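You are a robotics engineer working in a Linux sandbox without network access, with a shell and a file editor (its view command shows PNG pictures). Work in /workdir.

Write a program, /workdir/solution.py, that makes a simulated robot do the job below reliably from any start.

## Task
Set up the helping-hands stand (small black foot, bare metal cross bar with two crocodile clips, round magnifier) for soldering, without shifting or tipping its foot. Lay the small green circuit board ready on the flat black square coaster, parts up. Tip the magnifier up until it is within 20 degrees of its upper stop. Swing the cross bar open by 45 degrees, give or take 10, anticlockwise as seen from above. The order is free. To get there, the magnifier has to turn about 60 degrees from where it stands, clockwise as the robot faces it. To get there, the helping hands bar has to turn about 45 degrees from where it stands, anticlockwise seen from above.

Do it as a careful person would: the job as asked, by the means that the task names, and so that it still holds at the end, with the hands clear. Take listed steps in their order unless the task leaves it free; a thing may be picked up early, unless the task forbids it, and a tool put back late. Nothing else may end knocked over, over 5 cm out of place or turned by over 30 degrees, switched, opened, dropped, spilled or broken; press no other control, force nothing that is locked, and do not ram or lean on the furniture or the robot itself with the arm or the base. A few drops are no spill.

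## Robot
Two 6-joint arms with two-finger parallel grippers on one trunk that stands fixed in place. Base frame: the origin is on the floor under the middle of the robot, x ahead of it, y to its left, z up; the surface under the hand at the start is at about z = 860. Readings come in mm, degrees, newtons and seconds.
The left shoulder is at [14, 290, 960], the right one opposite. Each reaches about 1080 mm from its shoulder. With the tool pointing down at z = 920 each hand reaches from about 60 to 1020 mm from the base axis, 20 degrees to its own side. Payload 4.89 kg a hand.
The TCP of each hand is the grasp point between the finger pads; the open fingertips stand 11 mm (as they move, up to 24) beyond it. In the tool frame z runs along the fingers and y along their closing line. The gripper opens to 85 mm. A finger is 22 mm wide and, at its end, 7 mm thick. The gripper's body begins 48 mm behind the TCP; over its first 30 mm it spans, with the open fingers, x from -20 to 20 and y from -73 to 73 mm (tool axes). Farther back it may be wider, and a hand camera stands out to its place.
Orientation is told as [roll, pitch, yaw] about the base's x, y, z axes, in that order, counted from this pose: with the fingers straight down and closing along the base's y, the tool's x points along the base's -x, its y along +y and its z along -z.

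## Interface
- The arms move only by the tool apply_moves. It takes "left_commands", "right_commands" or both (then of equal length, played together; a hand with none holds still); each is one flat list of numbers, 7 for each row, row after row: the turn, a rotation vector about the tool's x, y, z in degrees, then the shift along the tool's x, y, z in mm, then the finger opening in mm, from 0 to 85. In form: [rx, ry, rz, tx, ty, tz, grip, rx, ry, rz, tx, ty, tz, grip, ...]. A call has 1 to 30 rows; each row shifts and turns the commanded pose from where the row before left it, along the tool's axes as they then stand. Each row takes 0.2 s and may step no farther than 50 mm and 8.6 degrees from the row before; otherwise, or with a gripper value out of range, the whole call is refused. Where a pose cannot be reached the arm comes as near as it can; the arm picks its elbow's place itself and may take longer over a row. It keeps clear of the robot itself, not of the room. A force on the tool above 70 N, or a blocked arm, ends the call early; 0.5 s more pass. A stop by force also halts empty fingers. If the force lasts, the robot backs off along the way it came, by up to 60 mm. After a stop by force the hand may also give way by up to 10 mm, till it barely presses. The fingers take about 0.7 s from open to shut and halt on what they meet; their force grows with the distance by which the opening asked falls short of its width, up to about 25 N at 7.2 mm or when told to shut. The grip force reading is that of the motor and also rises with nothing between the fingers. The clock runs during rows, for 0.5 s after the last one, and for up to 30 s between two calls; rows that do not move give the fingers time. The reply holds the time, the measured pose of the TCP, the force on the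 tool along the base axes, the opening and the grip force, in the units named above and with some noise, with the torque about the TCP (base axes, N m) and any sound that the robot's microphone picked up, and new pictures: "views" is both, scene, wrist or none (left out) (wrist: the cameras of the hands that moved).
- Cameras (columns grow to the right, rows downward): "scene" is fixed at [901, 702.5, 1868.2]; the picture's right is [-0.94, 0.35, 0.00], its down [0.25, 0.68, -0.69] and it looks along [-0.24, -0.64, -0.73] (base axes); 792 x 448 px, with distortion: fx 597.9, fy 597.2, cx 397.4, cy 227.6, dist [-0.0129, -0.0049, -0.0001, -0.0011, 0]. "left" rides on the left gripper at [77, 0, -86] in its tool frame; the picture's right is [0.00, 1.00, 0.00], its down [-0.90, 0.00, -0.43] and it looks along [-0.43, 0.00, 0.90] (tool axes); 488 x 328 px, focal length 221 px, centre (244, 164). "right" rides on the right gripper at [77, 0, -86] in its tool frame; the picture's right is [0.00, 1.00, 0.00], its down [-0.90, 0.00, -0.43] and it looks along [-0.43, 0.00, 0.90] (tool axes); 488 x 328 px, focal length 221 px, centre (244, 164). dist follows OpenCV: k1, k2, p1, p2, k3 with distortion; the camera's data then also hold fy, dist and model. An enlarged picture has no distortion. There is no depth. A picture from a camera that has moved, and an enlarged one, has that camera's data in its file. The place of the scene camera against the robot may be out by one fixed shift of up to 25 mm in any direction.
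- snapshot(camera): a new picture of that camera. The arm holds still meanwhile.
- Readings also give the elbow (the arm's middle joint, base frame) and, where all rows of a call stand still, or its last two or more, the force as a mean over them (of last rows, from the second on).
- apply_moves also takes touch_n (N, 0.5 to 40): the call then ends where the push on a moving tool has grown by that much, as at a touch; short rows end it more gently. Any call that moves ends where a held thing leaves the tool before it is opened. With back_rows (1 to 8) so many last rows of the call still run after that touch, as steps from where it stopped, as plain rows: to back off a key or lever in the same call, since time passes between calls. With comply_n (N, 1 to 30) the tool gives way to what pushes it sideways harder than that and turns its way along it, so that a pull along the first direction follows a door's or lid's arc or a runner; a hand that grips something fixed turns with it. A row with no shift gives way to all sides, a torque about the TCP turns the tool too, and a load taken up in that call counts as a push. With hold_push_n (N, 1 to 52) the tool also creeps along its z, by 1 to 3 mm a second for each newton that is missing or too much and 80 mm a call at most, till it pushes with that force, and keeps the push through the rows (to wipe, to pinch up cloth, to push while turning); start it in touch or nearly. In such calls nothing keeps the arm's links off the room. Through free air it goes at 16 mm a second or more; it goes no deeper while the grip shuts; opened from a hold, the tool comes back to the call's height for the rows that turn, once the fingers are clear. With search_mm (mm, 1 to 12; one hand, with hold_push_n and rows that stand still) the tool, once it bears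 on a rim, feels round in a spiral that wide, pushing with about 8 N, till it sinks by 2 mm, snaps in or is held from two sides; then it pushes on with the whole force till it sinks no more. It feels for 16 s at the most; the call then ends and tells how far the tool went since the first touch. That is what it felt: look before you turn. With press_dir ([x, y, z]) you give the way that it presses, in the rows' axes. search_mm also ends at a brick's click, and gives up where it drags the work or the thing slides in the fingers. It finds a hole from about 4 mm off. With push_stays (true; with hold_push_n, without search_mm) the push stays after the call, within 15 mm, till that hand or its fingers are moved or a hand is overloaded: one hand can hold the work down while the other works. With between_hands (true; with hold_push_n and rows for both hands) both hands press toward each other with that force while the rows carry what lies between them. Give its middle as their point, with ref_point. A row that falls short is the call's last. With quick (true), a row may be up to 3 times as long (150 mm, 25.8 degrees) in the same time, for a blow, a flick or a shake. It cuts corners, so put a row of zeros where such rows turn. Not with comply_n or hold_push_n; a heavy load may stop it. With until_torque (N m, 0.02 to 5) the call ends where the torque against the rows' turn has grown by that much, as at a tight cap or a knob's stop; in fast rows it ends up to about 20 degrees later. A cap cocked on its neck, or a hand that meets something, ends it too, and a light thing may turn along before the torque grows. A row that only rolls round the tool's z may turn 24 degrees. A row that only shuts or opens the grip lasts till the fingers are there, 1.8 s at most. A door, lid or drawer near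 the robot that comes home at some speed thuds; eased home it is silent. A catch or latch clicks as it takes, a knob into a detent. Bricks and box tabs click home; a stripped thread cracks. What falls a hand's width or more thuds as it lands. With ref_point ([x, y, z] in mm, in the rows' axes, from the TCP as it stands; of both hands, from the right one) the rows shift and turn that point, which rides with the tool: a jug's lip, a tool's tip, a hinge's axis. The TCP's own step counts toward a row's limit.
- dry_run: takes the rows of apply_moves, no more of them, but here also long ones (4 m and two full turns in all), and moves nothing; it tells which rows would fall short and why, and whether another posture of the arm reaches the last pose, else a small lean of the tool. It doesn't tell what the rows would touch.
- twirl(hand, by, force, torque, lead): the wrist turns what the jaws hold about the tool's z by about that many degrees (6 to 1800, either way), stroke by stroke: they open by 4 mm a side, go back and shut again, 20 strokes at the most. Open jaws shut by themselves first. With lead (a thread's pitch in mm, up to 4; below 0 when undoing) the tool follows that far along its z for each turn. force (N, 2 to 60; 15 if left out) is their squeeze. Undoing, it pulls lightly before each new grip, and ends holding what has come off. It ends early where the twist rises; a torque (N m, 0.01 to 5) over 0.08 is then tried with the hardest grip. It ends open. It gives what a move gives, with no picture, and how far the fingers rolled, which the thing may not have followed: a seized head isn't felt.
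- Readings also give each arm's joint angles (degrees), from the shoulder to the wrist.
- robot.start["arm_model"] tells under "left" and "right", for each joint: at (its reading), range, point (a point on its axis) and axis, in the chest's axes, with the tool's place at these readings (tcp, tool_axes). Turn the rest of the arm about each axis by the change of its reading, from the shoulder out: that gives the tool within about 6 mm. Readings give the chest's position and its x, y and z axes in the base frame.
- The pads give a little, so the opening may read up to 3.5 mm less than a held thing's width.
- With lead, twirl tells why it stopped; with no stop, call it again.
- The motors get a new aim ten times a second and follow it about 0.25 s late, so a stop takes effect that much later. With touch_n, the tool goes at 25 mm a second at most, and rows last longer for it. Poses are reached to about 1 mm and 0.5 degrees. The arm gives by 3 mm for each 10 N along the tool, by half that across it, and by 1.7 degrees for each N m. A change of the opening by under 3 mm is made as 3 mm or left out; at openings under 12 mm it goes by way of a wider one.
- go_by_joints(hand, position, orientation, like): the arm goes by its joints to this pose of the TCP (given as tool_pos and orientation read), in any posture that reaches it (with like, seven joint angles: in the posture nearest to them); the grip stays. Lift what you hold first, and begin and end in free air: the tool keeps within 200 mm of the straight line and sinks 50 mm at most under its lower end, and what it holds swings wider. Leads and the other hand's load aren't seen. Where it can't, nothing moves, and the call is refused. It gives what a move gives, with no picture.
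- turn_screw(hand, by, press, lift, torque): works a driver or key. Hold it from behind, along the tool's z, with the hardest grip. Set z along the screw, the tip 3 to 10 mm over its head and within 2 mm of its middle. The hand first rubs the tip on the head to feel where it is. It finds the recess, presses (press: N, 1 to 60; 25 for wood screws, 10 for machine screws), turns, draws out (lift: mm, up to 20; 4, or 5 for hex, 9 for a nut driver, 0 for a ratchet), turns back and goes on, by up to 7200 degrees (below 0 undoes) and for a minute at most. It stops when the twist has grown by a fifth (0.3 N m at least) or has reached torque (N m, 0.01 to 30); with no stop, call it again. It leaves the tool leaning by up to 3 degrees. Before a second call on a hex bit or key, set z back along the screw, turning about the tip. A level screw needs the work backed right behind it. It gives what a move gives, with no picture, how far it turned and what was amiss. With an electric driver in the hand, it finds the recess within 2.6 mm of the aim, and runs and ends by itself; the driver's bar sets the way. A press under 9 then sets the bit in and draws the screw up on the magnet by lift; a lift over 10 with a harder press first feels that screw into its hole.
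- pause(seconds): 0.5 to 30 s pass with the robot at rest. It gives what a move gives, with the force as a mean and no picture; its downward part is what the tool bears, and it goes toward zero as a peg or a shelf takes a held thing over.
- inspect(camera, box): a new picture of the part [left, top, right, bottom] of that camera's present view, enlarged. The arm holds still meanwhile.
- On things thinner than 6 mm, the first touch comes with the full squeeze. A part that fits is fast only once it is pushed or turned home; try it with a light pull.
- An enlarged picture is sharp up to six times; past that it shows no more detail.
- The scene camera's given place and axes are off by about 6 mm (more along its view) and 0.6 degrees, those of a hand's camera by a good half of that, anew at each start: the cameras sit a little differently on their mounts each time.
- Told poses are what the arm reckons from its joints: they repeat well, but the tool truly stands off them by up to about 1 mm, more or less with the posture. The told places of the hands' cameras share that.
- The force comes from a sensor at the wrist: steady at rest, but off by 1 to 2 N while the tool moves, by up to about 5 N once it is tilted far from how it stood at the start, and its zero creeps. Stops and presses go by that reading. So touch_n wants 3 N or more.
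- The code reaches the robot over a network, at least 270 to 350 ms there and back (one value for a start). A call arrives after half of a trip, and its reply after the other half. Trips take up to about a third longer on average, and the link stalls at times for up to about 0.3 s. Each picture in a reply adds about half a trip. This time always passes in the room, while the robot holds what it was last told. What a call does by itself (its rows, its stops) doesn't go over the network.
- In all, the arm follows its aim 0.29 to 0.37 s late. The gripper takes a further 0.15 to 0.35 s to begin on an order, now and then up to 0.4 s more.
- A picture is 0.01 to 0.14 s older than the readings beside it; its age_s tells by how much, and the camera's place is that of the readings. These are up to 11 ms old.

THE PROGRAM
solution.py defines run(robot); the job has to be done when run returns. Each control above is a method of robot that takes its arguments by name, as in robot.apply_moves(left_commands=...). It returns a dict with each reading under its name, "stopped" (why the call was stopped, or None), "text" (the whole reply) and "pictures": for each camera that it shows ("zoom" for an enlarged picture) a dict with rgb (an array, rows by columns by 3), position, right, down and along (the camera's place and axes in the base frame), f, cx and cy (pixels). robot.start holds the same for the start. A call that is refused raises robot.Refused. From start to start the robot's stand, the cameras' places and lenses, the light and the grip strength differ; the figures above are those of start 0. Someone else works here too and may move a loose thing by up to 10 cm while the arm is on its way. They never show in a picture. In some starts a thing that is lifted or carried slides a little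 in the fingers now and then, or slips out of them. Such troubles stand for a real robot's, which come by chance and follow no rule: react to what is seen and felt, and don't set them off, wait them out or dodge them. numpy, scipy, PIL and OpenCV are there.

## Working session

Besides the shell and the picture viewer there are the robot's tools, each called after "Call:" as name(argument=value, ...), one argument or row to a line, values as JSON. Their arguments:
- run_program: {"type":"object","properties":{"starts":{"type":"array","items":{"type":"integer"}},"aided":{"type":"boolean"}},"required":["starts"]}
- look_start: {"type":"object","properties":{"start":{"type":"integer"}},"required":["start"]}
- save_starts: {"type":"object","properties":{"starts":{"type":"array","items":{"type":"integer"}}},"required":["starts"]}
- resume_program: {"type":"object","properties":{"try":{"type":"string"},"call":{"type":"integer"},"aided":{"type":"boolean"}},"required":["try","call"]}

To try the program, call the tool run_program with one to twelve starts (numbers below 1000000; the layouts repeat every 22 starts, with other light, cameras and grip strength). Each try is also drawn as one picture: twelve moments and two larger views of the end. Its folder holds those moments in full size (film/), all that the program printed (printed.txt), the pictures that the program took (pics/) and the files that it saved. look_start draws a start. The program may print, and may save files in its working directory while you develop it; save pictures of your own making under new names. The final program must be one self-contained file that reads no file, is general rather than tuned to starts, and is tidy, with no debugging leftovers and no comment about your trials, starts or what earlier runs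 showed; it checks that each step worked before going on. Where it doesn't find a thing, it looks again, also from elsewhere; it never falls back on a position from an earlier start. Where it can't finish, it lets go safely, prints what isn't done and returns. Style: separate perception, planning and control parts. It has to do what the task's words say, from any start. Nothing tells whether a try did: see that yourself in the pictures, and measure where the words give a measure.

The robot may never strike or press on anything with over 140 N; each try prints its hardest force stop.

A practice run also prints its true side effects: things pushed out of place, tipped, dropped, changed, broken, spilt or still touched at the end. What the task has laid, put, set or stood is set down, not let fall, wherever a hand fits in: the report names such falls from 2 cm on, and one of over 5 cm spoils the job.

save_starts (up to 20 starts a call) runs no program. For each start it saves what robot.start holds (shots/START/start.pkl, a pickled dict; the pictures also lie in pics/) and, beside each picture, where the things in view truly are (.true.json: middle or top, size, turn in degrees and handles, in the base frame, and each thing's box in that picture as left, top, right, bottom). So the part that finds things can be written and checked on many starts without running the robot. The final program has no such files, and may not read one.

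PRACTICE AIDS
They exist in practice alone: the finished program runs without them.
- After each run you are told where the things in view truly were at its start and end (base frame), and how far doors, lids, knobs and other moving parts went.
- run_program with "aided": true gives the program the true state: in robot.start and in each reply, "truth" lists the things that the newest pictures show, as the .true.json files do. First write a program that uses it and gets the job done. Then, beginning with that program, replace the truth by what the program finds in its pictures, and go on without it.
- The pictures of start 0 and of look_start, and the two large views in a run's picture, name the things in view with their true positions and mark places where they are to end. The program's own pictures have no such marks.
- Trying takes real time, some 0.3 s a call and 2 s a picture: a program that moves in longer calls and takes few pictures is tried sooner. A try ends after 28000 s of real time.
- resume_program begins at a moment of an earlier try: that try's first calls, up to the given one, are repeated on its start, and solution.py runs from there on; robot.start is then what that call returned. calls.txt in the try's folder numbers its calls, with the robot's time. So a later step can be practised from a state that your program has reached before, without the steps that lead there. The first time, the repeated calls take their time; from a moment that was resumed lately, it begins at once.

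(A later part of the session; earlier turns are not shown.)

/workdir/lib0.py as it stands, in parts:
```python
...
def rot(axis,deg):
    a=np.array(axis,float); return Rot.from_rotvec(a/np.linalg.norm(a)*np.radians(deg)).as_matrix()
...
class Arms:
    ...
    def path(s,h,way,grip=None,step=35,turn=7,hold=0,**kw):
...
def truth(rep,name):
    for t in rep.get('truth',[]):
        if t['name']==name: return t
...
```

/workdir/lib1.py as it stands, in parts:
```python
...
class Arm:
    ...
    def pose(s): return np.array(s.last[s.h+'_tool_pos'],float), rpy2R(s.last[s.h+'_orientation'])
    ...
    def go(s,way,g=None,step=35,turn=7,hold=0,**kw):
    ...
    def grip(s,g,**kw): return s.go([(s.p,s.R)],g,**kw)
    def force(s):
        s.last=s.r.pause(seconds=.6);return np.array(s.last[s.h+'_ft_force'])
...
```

Call:
run_program(
  starts=[5,6,7,8,9,10],
  aided=true,
)

```text
start 5: the program ran to its end; ended at 73 s after 44 calls; force stops 0; side effects: none; picture: runs/009_start5/film.png
truly, at the start (base frame, mm): green circuit board middle [725.0, -80.0, 867.0], turned -90.0 degrees; circuit board coaster middle [872.0, 103.0, 861.0], turned -57.0 degrees; magnifier middle [850.0, 18.0, 992.0], turned to -0.0 degrees (shut -40.0, open 70.0); helping hands bar middle [842.0, -31.0, 942.0], turned to 0.0 degrees (shut -90.0, open 90.0); laptop lid middle [678.0, -323.0, 985.0], turned to 101.8 degrees (shut 0.0, open 135.0); fn key middle [524.0, -216.0, 871.0], slid to -0.0 (shut 0.0, open 1.0); menu key middle [524.0, -235.0, 871.0], slid to -0.0 (shut 0.0, open 1.0); ctrl key middle [525.0, -194.0, 871.0], slid to -0.0 (shut 0.0, open 1.0); shift key middle [544.0, -204.0, 871.0], slid to -0.0 (shut 0.0, open 1.0); z key middle [544.0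, -235.0, 871.0], slid to -0.0 (shut 0.0, open 1.0); alt key middle [524.0, -254.0, 871.0], slid to -0.0 (shut 0.0, open 1.0); a key middle [563.0, -226.0, 871.0], slid to -0.0 (shut 0.0, open 1.0); x key middle [544.0, -254.0, 871.0], slid to -0.0 (shut 0.0, open 1.0); caps key middle [564.0, -199.0, 871.0], slid to -0.0 (shut 0.0, open 1.0); s key middle [563.0, -245.0, 871.0], slid to -0.0 (shut 0.0, open 1.0); c key middle [543.0, -274.0, 871.0], slid to -0.0 (shut 0.0, open 1.0)
truly, at the end (base frame, mm): green circuit board middle [873.0, 103.0, 870.0], turned -57.0 degrees; circuit board coaster middle [872.0, 103.0, 861.0], turned -57.0 degrees; magnifier middle [833.0, -26.0, 1005.0], turned to 60.4 degrees (shut -40.0, open 70.0); helping hands bar middle [837.0, -35.0, 942.0], turned to 41.0 degrees (shut -90.0, open 90.0); crocodile clip jaw middle [854.0, -35.0, 952.0], turned to -0.0 degrees (shut 0.0, open 25.0); crocodile clip jaw middle [787.0, -13.0, 919.0], turned to -0.0 degrees (shut 0.0, open 25.0); crocodile clip middle [859.0, -41.0, 948.0], turned to -0.4 degrees (shut -50.0, open 50.0); crocodile clip middle [795.0, -13.0, 919.0], turned to -0.2 degrees (shut -50.0, open 50.0); rig wire middle [652.0, -1.0, 908.0]; rig wire middle [647.0, 3.0, 909.0]; rig wire middle [646.0, -11.0, 905.0]; helping hands stand middle [843.0, -39.0, 893.0], turned -95.0 degrees; rig wire middle [731.0, 116.0, 901.0]; brass wool tin middle [800.0, -110.0, 876.0], turned -90.0 degrees; rig wire middle [671.0, -26.0, 869.0]; motor driver board middle [677.0, 54.0, 882.0], turned -102.0 degrees
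truly, parts that move: magnifier turns from -40 (shut) to 70 (open) degrees: -0 at the start, -0.2 to 60.4 on the way, 60.4 at the end; helping hands bar turns from -90 (shut) to 90 (open) degrees: 0 at the start, -0.1 to 41 on the way, 41 at the end; laptop lid turns from 0 (shut) to 135 (open) degrees: 101.8 at the start, 101.8 to 101.8 on the way, 101.8 at the end; fn key slides from 0 (shut) to 1 (open) mm: -0 at the start, -0 to -0 on the way, -0 at the end; menu key slides from 0 (shut) to 1 (open) mm: -0 at the start, -0 to -0 on the way, -0 at the end; ctrl key slides from 0 (shut) to 1 (open) mm: -0 at the start, -0 to -0 on the way, -0 at the end; shift key slides from 0 (shut) to 1 (open) mm: -0 at the start, -0 to -0 on the way, -0 at the end; z key slides from 0 (shut) to 1 (open) mm: -0 at the start, -0 to -0 on the way, -0 at the end
board (54.7, 31.9) [ 0.4        -0.20083819 -0.22899926] [-0.8, 0.0, 0.7]
(54.7, 31.7)
lift 38.7 MOVED green circuit board [725.0, -80.0, 867.0] -> [725.0, -80.0, 907.0] -90.0 0
(54.7, 32.0)
carried 44.1 MOVED green circuit board [725.0, -80.0, 907.0] -> [872.0, 103.0, 907.0] -57.0 0
carried 44.1 MOVED brass wool tin [800.0, -110.0, 876.0] -> [893.0, 238.0, 877.0] -90.0 0
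STOP stopped in row 6 (left hand): the force on the tool changed by as much as was asked; the commanded p [871.6 105.3 884.9]
placed 52.8 MOVED green circuit board [872.0, 103.0, 907.0] -> [873.0, 103.0, 870.0] -57.0 0
grip 61.1 MOVED brass wool tin [893.0, 238.0, 877.0] -> [800.0, -110.0, 876.0] -90.0 0
B45 59.9 40.8 [843.0, -39.0, 939.0] [0.0, 0.01, 1.0] [0.81, 0.59, -0.01] (3.9, 27.9)
end 60.4 41.0 [843.0, -40.0, 938.0] [0.0, 0.0, 1.0] [0.81, 0.59, 0.0] (29.9, 0.1)

start 6: the program ran to its end; ended at 78 s after 44 calls; force stops 0; side effects: none; picture: runs/009_start6/film.png
truly, at the start (base frame, mm): green circuit board middle [675.0, -130.0, 867.0], turned -90.0 degrees; circuit board coaster middle [821.0, 53.0, 861.0], turned -57.0 degrees; magnifier middle [800.0, -32.0, 992.0], turned to -0.0 degrees (shut -40.0, open 70.0); helping hands bar middle [792.0, -81.0, 942.0], turned to 0.0 degrees (shut -90.0, open 90.0); laptop lid middle [628.0, -373.0, 985.0], turned to 101.8 degrees (shut 0.0, open 135.0); emergency stop button middle [606.0, 173.0, 925.0], slid to 0.0 (shut 0.0, open 5.0); fume extractor middle [698.0, 244.0, 930.0], turned -51.0 degrees; standing screwdriver middle [562.0, 335.0, 929.0], turned -65.0 degrees; extractor fan middle [709.0, 253.0, 921.0], turned to 0.0 degrees (shut 0.0, open 360.0); power supply button middle [880.0, -243.0, 1201.0], slid to -0.0 (shut 0.0, open 2.0); function key middle [568.0, -342.0, 871.0], slid to -0.0 (shut 0.0, open 1.0); function key middle [568.0, -322.0, 871.0], slid to -0.0 (shut 0.0, open 1.0); emergency stop switch middle [606.0, 173.0, 887.0], turned -96.0 degrees; function key middle [568.0, -362.0, 871.0], slid to -0.0 (shut 0.0, open 1.0); five key middle [552.0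, -338.0, 871.0], slid to -0.0 (shut 0.0, open 1.0); six key middle [552.0, -358.0, 871.0], slid to -0.0 (shut 0.0, open 1.0)
truly, at the end (base frame, mm): green circuit board middle [822.0, 53.0, 870.0], turned -57.0 degrees; circuit board coaster middle [821.0, 53.0, 861.0], turned -57.0 degrees; magnifier middle [781.0, -76.0, 1005.0], turned to 60.4 degrees (shut -40.0, open 70.0); helping hands bar middle [786.0, -84.0, 942.0], turned to 42.3 degrees (shut -90.0, open 90.0); crocodile clip jaw middle [803.0, -85.0, 952.0], turned to -0.0 degrees (shut 0.0, open 25.0); crocodile clip middle [808.0, -91.0, 948.0], turned to -0.4 degrees (shut -50.0, open 50.0); crocodile clip jaw middle [736.0, -63.0, 919.0], turned to -0.0 degrees (shut 0.0, open 25.0); crocodile clip middle [744.0, -63.0, 919.0], turned to -0.2 degrees (shut -50.0, open 50.0); laptop lid middle [628.0, -373.0, 985.0], turned to 101.8 degrees (shut 0.0, open 135.0); rig wire middle [602.0, -51.0, 908.0]; rig wire middle [597.0, -47.0, 909.0]; rig wire middle [596.0, -60.0, 905.0]; helping hands stand middle [792.0, -89.0, 893.0], turned -96.0 degrees; rig wire middle [681.0, 66.0, 901.0]; brass wool tin middle [750.0, -160.0, 876.0], turned -90.0 degrees; sleeve offcut middle [749.0, -11.0, 861.0], turned -45.0 degrees
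truly, parts that move: magnifier turns from -40 (shut) to 70 (open) degrees: -0 at the start, -0.4 to 60.4 on the way, 60.4 at the end; helping hands bar turns from -90 (shut) to 90 (open) degrees: 0 at the start, 0 to 42.3 on the way, 42.3 at the end; laptop lid turns from 0 (shut) to 135 (open) degrees: 101.8 at the start, 101.8 to 101.8 on the way, 101.8 at the end; emergency stop button slides from 0 (shut) to 5 (open) mm: 0 at the start, 0 to 0 on the way, 0 at the end; extractor fan turns from 0 (shut) to 360 (open) degrees: 0 at the start, 0 to 0 on the way, 0 at the end; power supply button slides from 0 (shut) to 2 (open) mm: -0 at the start, -0 to -0 on the way, -0 at the end; function key slides from 0 (shut) to 1 (open) mm: -0 at the start, -0 to -0 on the way, -0 at the end; five key slides from 0 (shut) to 1 (open) mm: -0 at the start, -0 to -0 on the way, -0 at the end
board (54.7, 31.2) [ 0.6         0.59916181 -0.32899926] [0.1, 0.3, 1.6]
(54.7, 30.5)
lift 40.9 MOVED green circuit board [675.0, -130.0, 867.0] -> [675.0, -130.0, 908.0] -90.0 0
(54.7, 30.9)
carried 46.5 MOVED green circuit board [675.0, -130.0, 908.0] -> [821.0, 53.0, 907.0] -57.0 0
carried 46.5 MOVED brass wool tin [750.0, -160.0, 876.0] -> [843.0, 188.0, 877.0] -90.0 0
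STOP stopped in row 6 (left hand): the force on the tool changed by as much as was asked; the commanded p [820.2  55.4 884.8]
placed 55.5 MOVED green circuit board [821.0, 53.0, 907.0] -> [822.0, 53.0, 870.0] -57.0 0
grip 64.4 MOVED brass wool tin [843.0, 188.0, 877.0] -> [750.0, -160.0, 876.0] -90.0 0
B45 59.7 41.9 [792.0, -89.0, 939.0] [0.0, 0.01, 1.0] [0.81, 0.59, 0.0] (3.9, 27.0)
end 60.4 42.3 [792.0, -90.0, 938.0] [0.0, 0.0, 1.0] [0.8, 0.59, 0.0] (29.9, 0.0)

start 7: the program ran to its end; ended at 77 s after 44 calls; force stops 0; side effects: none; picture: runs/009_start7/film.png
truly, at the start (base frame, mm): green circuit board middle [725.0, -30.0, 867.0], turned -90.0 degrees; circuit board coaster middle [871.0, 153.0, 861.0], turned -57.0 degrees; magnifier middle [850.0, 68.0, 992.0], turned to -0.0 degrees (shut -40.0, open 70.0); helping hands bar middle [842.0, 19.0, 942.0], turned to 0.0 degrees (shut -90.0, open 90.0); ctrl key middle [525.0, -144.0, 871.0], slid to -0.0 (shut 0.0, open 1.0); emergency stop button middle [656.0, 273.0, 925.0], slid to 0.0 (shut 0.0, open 5.0); fn key middle [524.0, -165.0, 871.0], slid to -0.0 (shut 0.0, open 1.0); menu key middle [524.0, -185.0, 871.0], slid to -0.0 (shut 0.0, open 1.0); shift key middle [544.0, -154.0, 871.0], slid to -0.0 (shut 0.0, open 1.0); alt key middle [524.0, -204.0, 871.0], slid to -0.0 (shut 0.0, open 1.0); z key middle [544.0, -185.0, 871.0], slid to -0.0 (shut 0.0, open 1.0); caps key middle [564.0, -149.0, 871.0], slid to -0.0 (shut 0.0, open 1.0); x key middle [544.0, -204.0, 871.0], slid to -0.0 (shut 0.0, open 1.0); a key middle [563.0, -175.0, 871.0], slid to -0.0 (shut 0.0, open 1.0); rig wire middle [563.0, 198.0, 879.0]; laptop lid middle [678.0, -273.0, 985.0],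 turned to 101.8 degrees (shut 0.0, open 135.0)
truly, at the end (base frame, mm): green circuit board middle [873.0, 153.0, 870.0], turned -57.0 degrees; circuit board coaster middle [871.0, 153.0, 861.0], turned -57.0 degrees; magnifier middle [834.0, 23.0, 1005.0], turned to 60.7 degrees (shut -40.0, open 70.0); helping hands bar middle [838.0, 15.0, 942.0], turned to 39.9 degrees (shut -90.0, open 90.0); crocodile clip jaw middle [856.0, 14.0, 952.0], turned to -0.0 degrees (shut 0.0, open 25.0); crocodile clip middle [860.0, 9.0, 948.0], turned to -0.4 degrees (shut -50.0, open 50.0); crocodile clip jaw middle [788.0, 36.0, 919.0], turned to -0.0 degrees (shut 0.0, open 25.0); crocodile clip middle [796.0, 36.0, 919.0], turned to -0.2 degrees (shut -50.0, open 50.0); rig wire middle [652.0, 49.0, 908.0]; rig wire middle [647.0, 53.0, 909.0]; rig wire middle [646.0, 40.0, 905.0]; helping hands stand middle [844.0, 10.0, 893.0], turned -93.0 degrees; rig wire middle [731.0, 166.0, 901.0]; brass wool tin middle [800.0, -60.0, 876.0], turned -90.0 degrees; sleeve offcut middle [799.0, 89.0, 861.0], turned -45.0 degrees; rig wire middle [671.0, 24.0, 869.0]
truly, parts that move: magnifier turns from -40 (shut) to 70 (open) degrees: -0 at the start, -0 to 61.3 on the way, 60.7 at the end; helping hands bar turns from -90 (shut) to 90 (open) degrees: 0 at the start, -0.1 to 39.9 on the way, 39.9 at the end; ctrl key slides from 0 (shut) to 1 (open) mm: -0 at the start, -0 to -0 on the way, -0 at the end; emergency stop button slides from 0 (shut) to 5 (open) mm: 0 at the start, 0 to 0 on the way, 0 at the end; fn key slides from 0 (shut) to 1 (open) mm: -0 at the start, -0 to -0 on the way, -0 at the end; menu key slides from 0 (shut) to 1 (open) mm: -0 at the start, -0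 to -0 on the way, -0 at the end; shift key slides from 0 (shut) to 1 (open) mm: -0 at the start, -0 to -0 on the way, -0 at the end; alt key slides from 0 (shut) to 1 (open) mm: -0 at the start, -0 to -0 on the way, -0 at the end
board (55.2, 39.6) [ 0.2        -0.30083819  0.57100074] [0.1, 0.0, 1.2]
(55.2, 39.5)
lift 40.2 MOVED green circuit board [725.0, -30.0, 867.0] -> [726.0, -30.0, 907.0] -90.0 0
(54.8, 40.3)
carried 45.8 MOVED green circuit board [726.0, -30.0, 907.0] -> [872.0, 153.0, 906.0] -57.0 4
carried 45.8 MOVED brass wool tin [800.0, -60.0, 876.0] -> [893.0, 288.0, 877.0] -90.0 0
STOP stopped in row 6 (left hand): the force on the tool changed by as much as was asked; the commanded p [870.6 155.  885.9]
placed 54.8 MOVED green circuit board [872.0, 153.0, 906.0] -> [873.0, 153.0, 870.0] -57.0 0
grip 63.5 MOVED brass wool tin [893.0, 288.0, 877.0] -> [800.0, -60.0, 876.0] -90.0 0
B45 60.5 39.7 [844.0, 11.0, 939.0] [0.0, 0.02, 1.0] [0.8, 0.6, -0.01] (4.0, 35.9)
end 60.7 39.9 [844.0, 9.0, 938.0] [0.0, 0.0, 1.0] [0.8, 0.6, 0.0] (30.0, 0.1)

start 8: the program ran to its end; ended at 79 s after 44 calls; force stops 0; side effects: none; picture: runs/009_start8/film.png
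truly, at the start (base frame, mm): green circuit board middle [725.0, -130.0, 867.0], turned -90.0 degrees; circuit board coaster middle [872.0, 53.0, 861.0], turned -57.0 degrees; magnifier middle [850.0, -32.0, 992.0], turned to -0.0 degrees (shut -40.0, open 70.0); helping hands bar middle [842.0, -81.0, 942.0], turned to 0.0 degrees (shut -90.0, open 90.0); laptop lid middle [678.0, -373.0, 985.0], turned to 101.8 degrees (shut 0.0, open 135.0); c key middle [543.0, -324.0, 871.0], slid to -0.0 (shut 0.0, open 1.0); x key middle [544.0, -304.0, 871.0], slid to -0.0 (shut 0.0, open 1.0); v key middle [543.0, -343.0, 871.0], slid to -0.0 (shut 0.0, open 1.0); alt key middle [524.0, -304.0, 871.0], slid to -0.0 (shut 0.0, open 1.0); d key middle [563.0, -314.0, 871.0], slid to -0.0 (shut 0.0, open 1.0); f key middle [563.0, -333.0, 871.0], slid to -0.0 (shut 0.0, open 1.0); z key middle [544.0, -285.0, 871.0], slid to -0.0 (shut 0.0, open 1.0); b key middle [543.0, -362.0, 871.0], slid to -0.0 (shut 0.0, open 1.0); s key middle [563.0, -295.0, 871.0], slid to -0.0 (shut 0.0, open 1.0); g key middle [563.0, -353.0, 871.0], slid to -0.0 (shut 0.0, open 1.0); menu key middle [524.0, -285.0, 871.0], slid to -0.0 (shut 0.0, open 1.0)
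truly, at the end (base frame, mm): green circuit board middle [873.0, 53.0, 870.0], turned -57.0 degrees; circuit board coaster middle [872.0, 53.0, 861.0], turned -57.0 degrees; magnifier middle [832.0, -75.0, 1005.0], turned to 59.5 degrees (shut -40.0, open 70.0); helping hands bar middle [837.0, -84.0, 942.0], turned to 41.9 degrees (shut -90.0, open 90.0); crocodile clip jaw middle [854.0, -85.0, 952.0], turned to -0.0 degrees (shut 0.0, open 25.0); crocodile clip middle [859.0, -90.0, 948.0], turned to -0.4 degrees (shut -50.0, open 50.0); crocodile clip jaw middle [787.0, -62.0, 919.0], turned to -0.0 degrees (shut 0.0, open 25.0); crocodile clip middle [795.0, -62.0, 919.0], turned to -0.2 degrees (shut -50.0, open 50.0); rig wire middle [652.0, -51.0, 908.0]; rig wire middle [647.0, -47.0, 909.0]; rig wire middle [646.0, -61.0, 905.0]; helping hands stand middle [843.0, -89.0, 893.0], turned -96.0 degrees; rig wire middle [731.0, 66.0, 901.0]; brass wool tin middle [800.0, -160.0, 876.0], turned -90.0 degrees; sleeve offcut middle [799.0, -11.0, 861.0], turned -45.0 degrees; rig wire middle [671.0, -76.0, 869.0]
truly, parts that move: magnifier turns from -40 (shut) to 70 (open) degrees: -0 at the start, -0.6 to 60.1 on the way, 59.5 at the end; helping hands bar turns from -90 (shut) to 90 (open) degrees: 0 at the start, 0 to 41.9 on the way, 41.9 at the end; laptop lid turns from 0 (shut) to 135 (open) degrees: 101.8 at the start, 101.8 to 101.8 on the way, 101.8 at the end; c key slides from 0 (shut) to 1 (open) mm: -0 at the start, -0 to -0 on the way, -0 at the end; x key slides from 0 (shut) to 1 (open) mm: -0 at the start, -0 to -0 on the way, -0 at the end; v key slides from 0 (shut) to 1 (open) mm: -0 at the start, -0 to -0 on the way, -0 at the end;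 alt key slides from 0 (shut) to 1 (open) mm: -0 at the start, -0 to -0 on the way, -0 at the end; d key slides from 0 (shut) to 1 (open) mm: -0 at the start, -0 to -0 on the way, -0 at the end
board (54.8, 26.0) [ 0.2         0.39916181 -0.32899926] [0.2, 0.6, 0.2]
(54.8, 25.7)
lift 41.8 MOVED green circuit board [725.0, -130.0, 867.0] -> [725.0, -130.0, 907.0] -90.0 0
(54.8, 26.2)
carried 47.5 MOVED green circuit board [725.0, -130.0, 907.0] -> [873.0, 53.0, 905.0] -57.0 2
carried 47.5 MOVED brass wool tin [800.0, -160.0, 876.0] -> [893.0, 188.0, 877.0] -90.0 0
STOP stopped in row 6 (left hand): the force on the tool changed by as much as was asked; the commanded p [871.2  55.8 886.5]
placed 56.5 MOVED green circuit board [873.0, 53.0, 905.0] -> [873.0, 53.0, 870.0] -57.0 0
grip 65.3 MOVED brass wool tin [893.0, 188.0, 877.0] -> [800.0, -160.0, 876.0] -90.0 0
B45 59.2 41.8 [843.0, -90.0, 938.0] [0.0, 0.0, 1.0] [0.81, 0.59, 0.0] (4.0, 21.8)
end 59.5 41.9 [843.0, -90.0, 938.0] [0.0, 0.0, 1.0] [0.81, 0.59, 0.0] (30.0, 0.1)

start 9: the program ran to its end; ended at 78 s after 44 calls; force stops 0; side effects: none; picture: runs/009_start9/film.png
truly, at the start (base frame, mm): green circuit board middle [725.0, -80.0, 867.0], turned -90.0 degrees; circuit board coaster middle [872.0, 103.0, 861.0], turned -57.0 degrees; magnifier middle [850.0, 18.0, 992.0], turned to -0.0 degrees (shut -40.0, open 70.0); helping hands bar middle [842.0, -31.0, 942.0], turned to 0.0 degrees (shut -90.0, open 90.0); laptop lid middle [678.0, -323.0, 985.0], turned to 101.8 degrees (shut 0.0, open 135.0); v key middle [543.0, -293.0, 871.0], slid to -0.0 (shut 0.0, open 1.0); c key middle [543.0, -274.0, 871.0], slid to -0.0 (shut 0.0, open 1.0); space key middle [524.0, -312.0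, 871.0], slid to -0.0 (shut 0.0, open 1.0); b key middle [543.0, -312.0, 871.0], slid to -0.0 (shut 0.0, open 1.0); alt key middle [524.0, -254.0, 871.0], slid to -0.0 (shut 0.0, open 1.0); f key middle [563.0, -283.0, 871.0], slid to -0.0 (shut 0.0, open 1.0); x key middle [544.0, -254.0, 871.0], slid to -0.0 (shut 0.0, open 1.0); g key middle [563.0, -303.0, 871.0], slid to -0.0 (shut 0.0, open 1.0); d key middle [563.0, -264.0, 871.0], slid to -0.0 (shut 0.0, open 1.0); n key middle [543.0, -332.0, 871.0], slid to -0.0 (shut 0.0, open 1.0); h key middle [562.0, -322.0, 871.0], slid to -0.0 (shut 0.0, open 1.0)
truly, at the end (base frame, mm): green circuit board middle [874.0, 103.0, 870.0], turned -57.0 degrees; circuit board coaster middle [872.0, 103.0, 861.0], turned -57.0 degrees; magnifier middle [832.0, -26.0, 1005.0], turned to 60.0 degrees (shut -40.0, open 70.0); helping hands bar middle [837.0, -34.0, 942.0], turned to 41.3 degrees (shut -90.0, open 90.0); crocodile clip jaw middle [854.0, -35.0, 952.0], turned to -0.0 degrees (shut 0.0, open 25.0); crocodile clip middle [859.0, -41.0, 948.0], turned to -0.4 degrees (shut -50.0, open 50.0); crocodile clip jaw middle [787.0, -13.0, 919.0], turned to -0.0 degrees (shut 0.0, open 25.0); crocodile clip middle [795.0, -13.0, 919.0], turned to -0.2 degrees (shut -50.0, open 50.0); rig wire middle [652.0, -1.0, 908.0]; rig wire middle [647.0, 3.0, 909.0]; rig wire middle [646.0, -11.0, 905.0]; helping hands stand middle [843.0, -39.0, 893.0], turned -95.0 degrees; rig wire middle [731.0, 116.0, 901.0]; brass wool tin middle [800.0, -110.0, 876.0], turned -90.0 degrees; sleeve offcut middle [799.0, 39.0, 861.0], turned -45.0 degrees; rig wire middle [671.0, -26.0, 869.0]
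truly, parts that move: magnifier turns from -40 (shut) to 70 (open) degrees: -0 at the start, -0.5 to 60.1 on the way, 60 at the end; helping hands bar turns from -90 (shut) to 90 (open) degrees: 0 at the start, 0 to 41.3 on the way, 41.3 at the end; laptop lid turns from 0 (shut) to 135 (open) degrees: 101.8 at the start, 101.8 to 101.8 on the way, 101.8 at the end; v key slides from 0 (shut) to 1 (open) mm: -0 at the start, -0 to -0 on the way, -0 at the end; c key slides from 0 (shut) to 1 (open) mm: -0 at the start, -0 to -0 on the way, -0 at the end; space key slides from 0 (shut) to 1 (open) mm: -0 at the start, -0 to -0 on the way, -0 at the end; b key slides from 0 (shut) to 1 (open) mm: -0 at the start, -0 to -0 on the way, -0 at the end; alt key slides from 0 (shut) to 1 (open) mm: -0 at the start, -0 to -0 on the way, -0 at the end
board (54.8, 31.7) [0.6        0.49916181 0.17100074] [-0.2, -0.5, 1.0]
(54.8, 31.7)
lift 40.9 MOVED green circuit board [725.0, -80.0, 867.0] -> [726.0, -80.0, 905.0] -90.0 3
(54.8, 31.6)
carried 46.6 MOVED green circuit board [726.0, -80.0, 905.0] -> [873.0, 103.0, 904.0] -57.0 3
carried 46.6 MOVED brass wool tin [800.0, -110.0, 876.0] -> [893.0, 238.0, 877.0] -90.0 0
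STOP stopped in row 6 (left hand): the force on the tool changed by as much as was asked; the commanded p [871.6 106.2 886.6]
placed 55.5 MOVED green circuit board [873.0, 103.0, 904.0] -> [874.0, 103.0, 870.0] -57.0 0
grip 64.5 MOVED brass wool tin [893.0, 238.0, 877.0] -> [800.0, -110.0, 876.0] -90.0 0
B45 59.6 41.1 [843.0, -39.0, 939.0] [0.0, 0.01, 1.0] [0.81, 0.59, -0.01] (4.0, 28.1)
end 60.0 41.3 [843.0, -40.0, 938.0] [0.0, 0.0, 1.0] [0.81, 0.59, 0.0] (30.0, 0.0)

start 10: the program ran to its end; ended at 74 s after 44 calls; force stops 0; side effects: none; picture: runs/009_start10/film.png
truly, at the start (base frame, mm): green circuit board middle [675.0, -130.0, 867.0], turned -90.0 degrees; circuit board coaster middle [821.0, 53.0, 861.0], turned -57.0 degrees; magnifier middle [800.0, -32.0, 992.0], turned to -0.0 degrees (shut -40.0, open 70.0); helping hands bar middle [792.0, -81.0, 942.0], turned to 0.0 degrees (shut -90.0, open 90.0); emergency stop button middle [606.0, 173.0, 925.0], slid to 0.0 (shut 0.0, open 5.0); laptop lid middle [628.0, -373.0, 985.0], turned to 101.8 degrees (shut 0.0, open 135.0); emergency stop switch middle [606.0, 173.0, 887.0], turned -96.0 degrees; fuse holder middle [530.0, 218.0, 876.0], turned -20.0 degrees; rig wire middle [513.0, 98.0, 879.0]; z key middle [494.0, -285.0, 871.0], slid to -0.0 (shut 0.0, open 1.0); menu key middle [474.0, -285.0, 871.0], slid to -0.0 (shut 0.0, open 1.0); fn key middle [474.0, -265.0, 871.0], slid to -0.0 (shut 0.0, open 1.0); rig wire middle [518.0, 97.0, 879.0]; shift key middle [494.0, -254.0, 871.0], slid to -0.0 (shut 0.0, open 1.0); a key middle [513.0, -275.0, 871.0], slid to -0.0 (shut 0.0, open 1.0); x key middle [494.0, -304.0, 871.0], slid to -0.0 (shut 0.0, open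 1.0)
truly, at the end (base frame, mm): green circuit board middle [821.0, 53.0, 870.0], turned -57.0 degrees; circuit board coaster middle [821.0, 53.0, 861.0], turned -57.0 degrees; magnifier middle [783.0, -77.0, 1005.0], turned to 60.4 degrees (shut -40.0, open 70.0); helping hands bar middle [788.0, -85.0, 942.0], turned to 39.9 degrees (shut -90.0, open 90.0); crocodile clip jaw middle [805.0, -86.0, 952.0], turned to -0.0 degrees (shut 0.0, open 25.0); crocodile clip middle [809.0, -92.0, 948.0], turned to -0.4 degrees (shut -50.0, open 50.0); crocodile clip jaw middle [738.0, -63.0, 919.0], turned to -0.0 degrees (shut 0.0, open 25.0); crocodile clip middle [746.0, -64.0, 919.0], turned to -0.2 degrees (shut -50.0, open 50.0); rig wire middle [602.0, -51.0, 908.0]; rig wire middle [597.0, -47.0, 909.0]; rig wire middle [596.0, -60.0, 905.0]; helping hands stand middle [793.0, -90.0, 893.0], turned -94.0 degrees; rig wire middle [681.0, 66.0, 901.0]; brass wool tin middle [750.0, -160.0, 876.0], turned -90.0 degrees; sleeve offcut middle [749.0, -11.0, 861.0], turned -45.0 degrees; rig wire middle [621.0, -76.0, 869.0]
truly, parts that move: magnifier turns from -40 (shut) to 70 (open) degrees: -0 at the start, -0.3 to 60.5 on the way, 60.4 at the end; helping hands bar turns from -90 (shut) to 90 (open) degrees: 0 at the start, -0.1 to 39.9 on the way, 39.9 at the end; emergency stop button slides from 0 (shut) to 5 (open) mm: 0 at the start, 0 to 0 on the way, 0 at the end; laptop lid turns from 0 (shut) to 135 (open) degrees: 101.8 at the start, 101.8 to 101.8 on the way, 101.8 at the end; z key slides from 0 (shut) to 1 (open) mm: -0 at the start, -0 to -0 on the way, -0 at the end; menu key slides from 0 (shut) to 1 (open) mm: -0 at the start, -0 to -0 on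 the way, -0 at the end; fn key slides from 0 (shut) to 1 (open) mm: -0 at the start, -0 to -0 on the way, -0 at the end; shift key slides from 0 (shut) to 1 (open) mm: -0 at the start, -0 to -0 on the way, -0 at the end
board (54.9, 41.8) [ 0.4         0.09916181 -0.22899926] [-0.7, 0.0, 0.4]
(54.9, 41.8)
lift 38.1 MOVED green circuit board [675.0, -130.0, 867.0] -> [675.0, -130.0, 907.0] -90.0 0
(54.9, 41.7)
carried 43.5 MOVED green circuit board [675.0, -130.0, 907.0] -> [822.0, 53.0, 907.0] -57.0 0
carried 43.5 MOVED brass wool tin [750.0, -160.0, 876.0] -> [843.0, 188.0, 877.0] -90.0 0
STOP stopped in row 6 (left hand): the force on the tool changed by as much as was asked; the commanded p [819.4  55.1 884.7]
placed 52.1 MOVED green circuit board [822.0, 53.0, 907.0] -> [821.0, 53.0, 870.0] -57.0 0
grip 61.1 MOVED brass wool tin [843.0, 188.0, 877.0] -> [750.0, -160.0, 876.0] -90.0 0
B45 60.1 39.2 [794.0, -89.0, 939.0] [0.0, 0.02, 1.0] [0.81, 0.59, -0.01] (3.8, 38.3)
end 60.4 39.9 [793.0, -91.0, 938.0] [0.0, 0.0, 1.0] [0.81, 0.59, 0.0] (30.1, 0.1)
```

```bash
cd /workdir; tail -n 14 runs/009_start10/calls.txt | tr '\n' ';'; cat > solution.py <<'E'
import sys; sys.path.insert(0,'/workdir')
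from lib1 import *
def run(robot):
    A=Arm(robot,'left');A.g=0
    def st(tag):
        r=robot.snapshot(camera='scene');m=truth(r,'magnifier');b=truth(r,'helping hands bar')
        az=np.degrees(np.arctan2(m['axis'][1],m['axis'][0]))
        print(tag,m['now'],b['now'],'foot %.1f'%(az-b['now']+8),b['pivot'],b['axis'][:2]);return b
    b=st('0');O=np.array([792,-89,0.]);p0,R0_=A.pose();f0=A.force()
    def at(a,d): Q=rot(Z,a);return O+Q@(p0-O)-Z*d,Q@R0_
    for d,rate in ((6,1),(10,3),(10,1),(13,1.5)):
        A.go([at(0,d)],step=2);print('press',d,rate,(A.force()-f0).round(1),(A.pose()[0]-p0).round(1));st(' down')
        A.go([at(a,d) for a in np.arange(rate,45.1,rate)]);st(' +45');print('  ',(A.force()-f0).round(1),(A.pose()[0]-at(45,0)[0]).round(1))
        A.go([at(a,d) for a in np.arange(45-rate,-.1,-rate)]);st(' back')
    A.go([at(0,0)],step=2);A.grip(30);st('end')
E
```

```text
31 52.1 s apply_moves;32 52.6 s snapshot;33 55.1 s apply_moves;34 57.6 s apply_moves;35 59.4 s apply_moves;36 61.1 s apply_moves;37 61.5 s snapshot;38 63.2 s apply_moves;39 67.1 s apply_moves;40 67.4 s snapshot;41 69.3 s apply_moves;42 70.8 s apply_moves;43 73.0 s apply_moves;44 73.4 s snapshot;
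```

Call:
resume_program(
  try="009_start10",
  call=37,
  aided=true,
)

```text
start 10: the program ran to its end; ended at 157 s after 41 calls; force stops 0; side effects: none; picture: runs/010_start10/film.png
truly, at the start (base frame, mm): green circuit board middle [675.0, -130.0, 867.0], turned -90.0 degrees; circuit board coaster middle [821.0, 53.0, 861.0], turned -57.0 degrees; magnifier middle [800.0, -32.0, 992.0], turned to -0.0 degrees (shut -40.0, open 70.0); helping hands bar middle [792.0, -81.0, 942.0], turned to 0.0 degrees (shut -90.0, open 90.0); emergency stop button middle [606.0, 173.0, 925.0], slid to 0.0 (shut 0.0, open 5.0); laptop lid middle [628.0, -373.0, 985.0], turned to 101.8 degrees (shut 0.0, open 135.0); emergency stop switch middle [606.0, 173.0, 887.0], turned -96.0 degrees; fuse holder middle [530.0, 218.0, 876.0], turned -20.0 degrees; rig wire middle [513.0, 98.0, 879.0]; z key middle [494.0, -285.0, 871.0], slid to -0.0 (shut 0.0, open 1.0); menu key middle [474.0, -285.0, 871.0], slid to -0.0 (shut 0.0, open 1.0); fn key middle [474.0, -265.0, 871.0], slid to -0.0 (shut 0.0, open 1.0); rig wire middle [518.0, 97.0, 879.0]; shift key middle [494.0, -254.0, 871.0], slid to -0.0 (shut 0.0, open 1.0); a key middle [513.0, -275.0, 871.0], slid to -0.0 (shut 0.0, open 1.0); x key middle [494.0, -304.0, 871.0], slid to -0.0 (shut 0.0, open 1.0)
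truly, at the end (base frame, mm): green circuit board middle [821.0, 53.0, 870.0], turned -57.0 degrees; circuit board coaster middle [821.0, 53.0, 861.0], turned -57.0 degrees; magnifier middle [792.0, -76.0, 1005.0], turned to 60.8 degrees (shut -40.0, open 70.0); helping hands bar middle [789.0, -85.0, 942.0], turned to 1.2 degrees (shut -90.0, open 90.0); crocodile clip jaw middle [801.0, -98.0, 952.0], turned to -0.0 degrees (shut 0.0, open 25.0); crocodile clip middle [800.0, -105.0, 948.0], turned to -1.8 degrees (shut -50.0, open 50.0); crocodile clip middle [775.0, -40.0, 919.0], turned to -1.0 degrees (shut -50.0, open 50.0); crocodile clip jaw middle [769.0, -35.0, 919.0], turned to -0.0 degrees (shut 0.0, open 25.0); helping hands stand middle [789.0, -92.0, 893.0], turned -100.0 degrees; sleeve offcut middle [749.0, -11.0, 861.0], turned -45.0 degrees; brass wool tin middle [750.0, -160.0, 876.0], turned -90.0 degrees; test lead middle [875.0, -240.0, 1020.0]; motor shaft middle [735.0, 64.0, 872.0], turned to -0.0 degrees (shut 0.0, open 360.0); wire spool middle [845.0, -211.0, 898.0], turned -82.0 degrees; rig wire middle [681.0, 66.0, 901.0]; empty bag middle [914.0, 3.0, 872.0], turned -152.0 degrees
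truly, parts that move: magnifier turns from -40 (shut) to 70 (open) degrees: -0 at the start, -0.3 to 64 on the way, 60.8 at the end; helping hands bar turns from -90 (shut) to 90 (open) degrees: 0 at the start, -0.1 to 40.4 on the way, 1.2 at the end; emergency stop button slides from 0 (shut) to 5 (open) mm: 0 at the start, 0 to 0 on the way, 0 at the end; laptop lid turns from 0 (shut) to 135 (open) degrees: 101.8 at the start, 101.8 to 101.8 on the way, 101.8 at the end; z key slides from 0 (shut) to 1 (open) mm: -0 at the start, -0 to -0 on the way, -0 at the end; menu key slides from 0 (shut) to 1 (open) mm: -0 at the start, -0 to -0 on the way, -0 at the end; fn key slides from 0 (shut) to 1 (open) mm: -0 at the start, -0 to -0 on the way, -0 at the end; shift key slides from 0 (shut) to 1 (open) mm: -0 at the start, -0 to -0 on the way, -0 at the end
0 59.4 0.8 foot -1.4 [793.0, -88.0, 939.0] [0.02, 0.0]
press 6 1 [-1.9  0.7  9.2] [-0.7  0.5 -0.3]
 down 59.3 0.8 foot -2.0 [792.0, -88.0, 939.0] [0.02, 0.0]
 +45 62.4 33.7 foot 10.4 [794.0, -85.0, 940.0] [-0.02, 0.05]
   [ 0.4 -0.1  7.5] [ 0.3  3.4 -0.3]
 back 60.4 2.6 foot -3.2 [792.0, -88.0, 939.0] [0.02, 0.02]
press 10 3 [-3.   0.3 15.2] [-1.8  0.8 -0.5]
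 down 60.7 2.0 foot -2.6 [792.0, -88.0, 939.0] [0.02, 0.02]
 +45 61.0 38.4 foot 5.7 [793.0, -88.0, 940.0] [-0.02, 0.04]
   [ 0.5 -0.8 15.4] [-1.   0.3 -0.6]
 back 62.9 1.1 foot -1.7 [791.0, -88.0, 940.0] [0.01, 0.06]
press 10 1 [-1.1  0.3 13.1] [-2.9  1.7 -0.7]
 down 62.9 1.0 foot -1.6 [791.0, -88.0, 940.0] [0.01, 0.05]
 +45 62.9 34.5 foot 9.6 [792.0, -85.0, 940.0] [-0.03, 0.06]
   [ 1.2  0.8 12.7] [-2.   4.  -0.6]
 back 63.0 1.6 foot -2.2 [791.0, -87.0, 940.0] [0.02, 0.05]
press 13 1.5 [-2.8  2.1 18.2] [-3.3  1.8 -0.8]
 down 62.9 1.0 foot -1.6 [791.0, -88.0, 940.0] [0.01, 0.05]
 +45 61.7 40.2 foot 4.2 [791.0, -87.0, 940.0] [-0.02, 0.05]
   [ 2.  -0.3 18.3] [-3.1  1.6 -0.5]
 back 63.7 0.8 foot -1.4 [791.0, -88.0, 940.0] [0.02, 0.07]
end 60.8 1.2 foot -1.8 [789.0, -93.0, 938.0] [0.0, 0.0]
```

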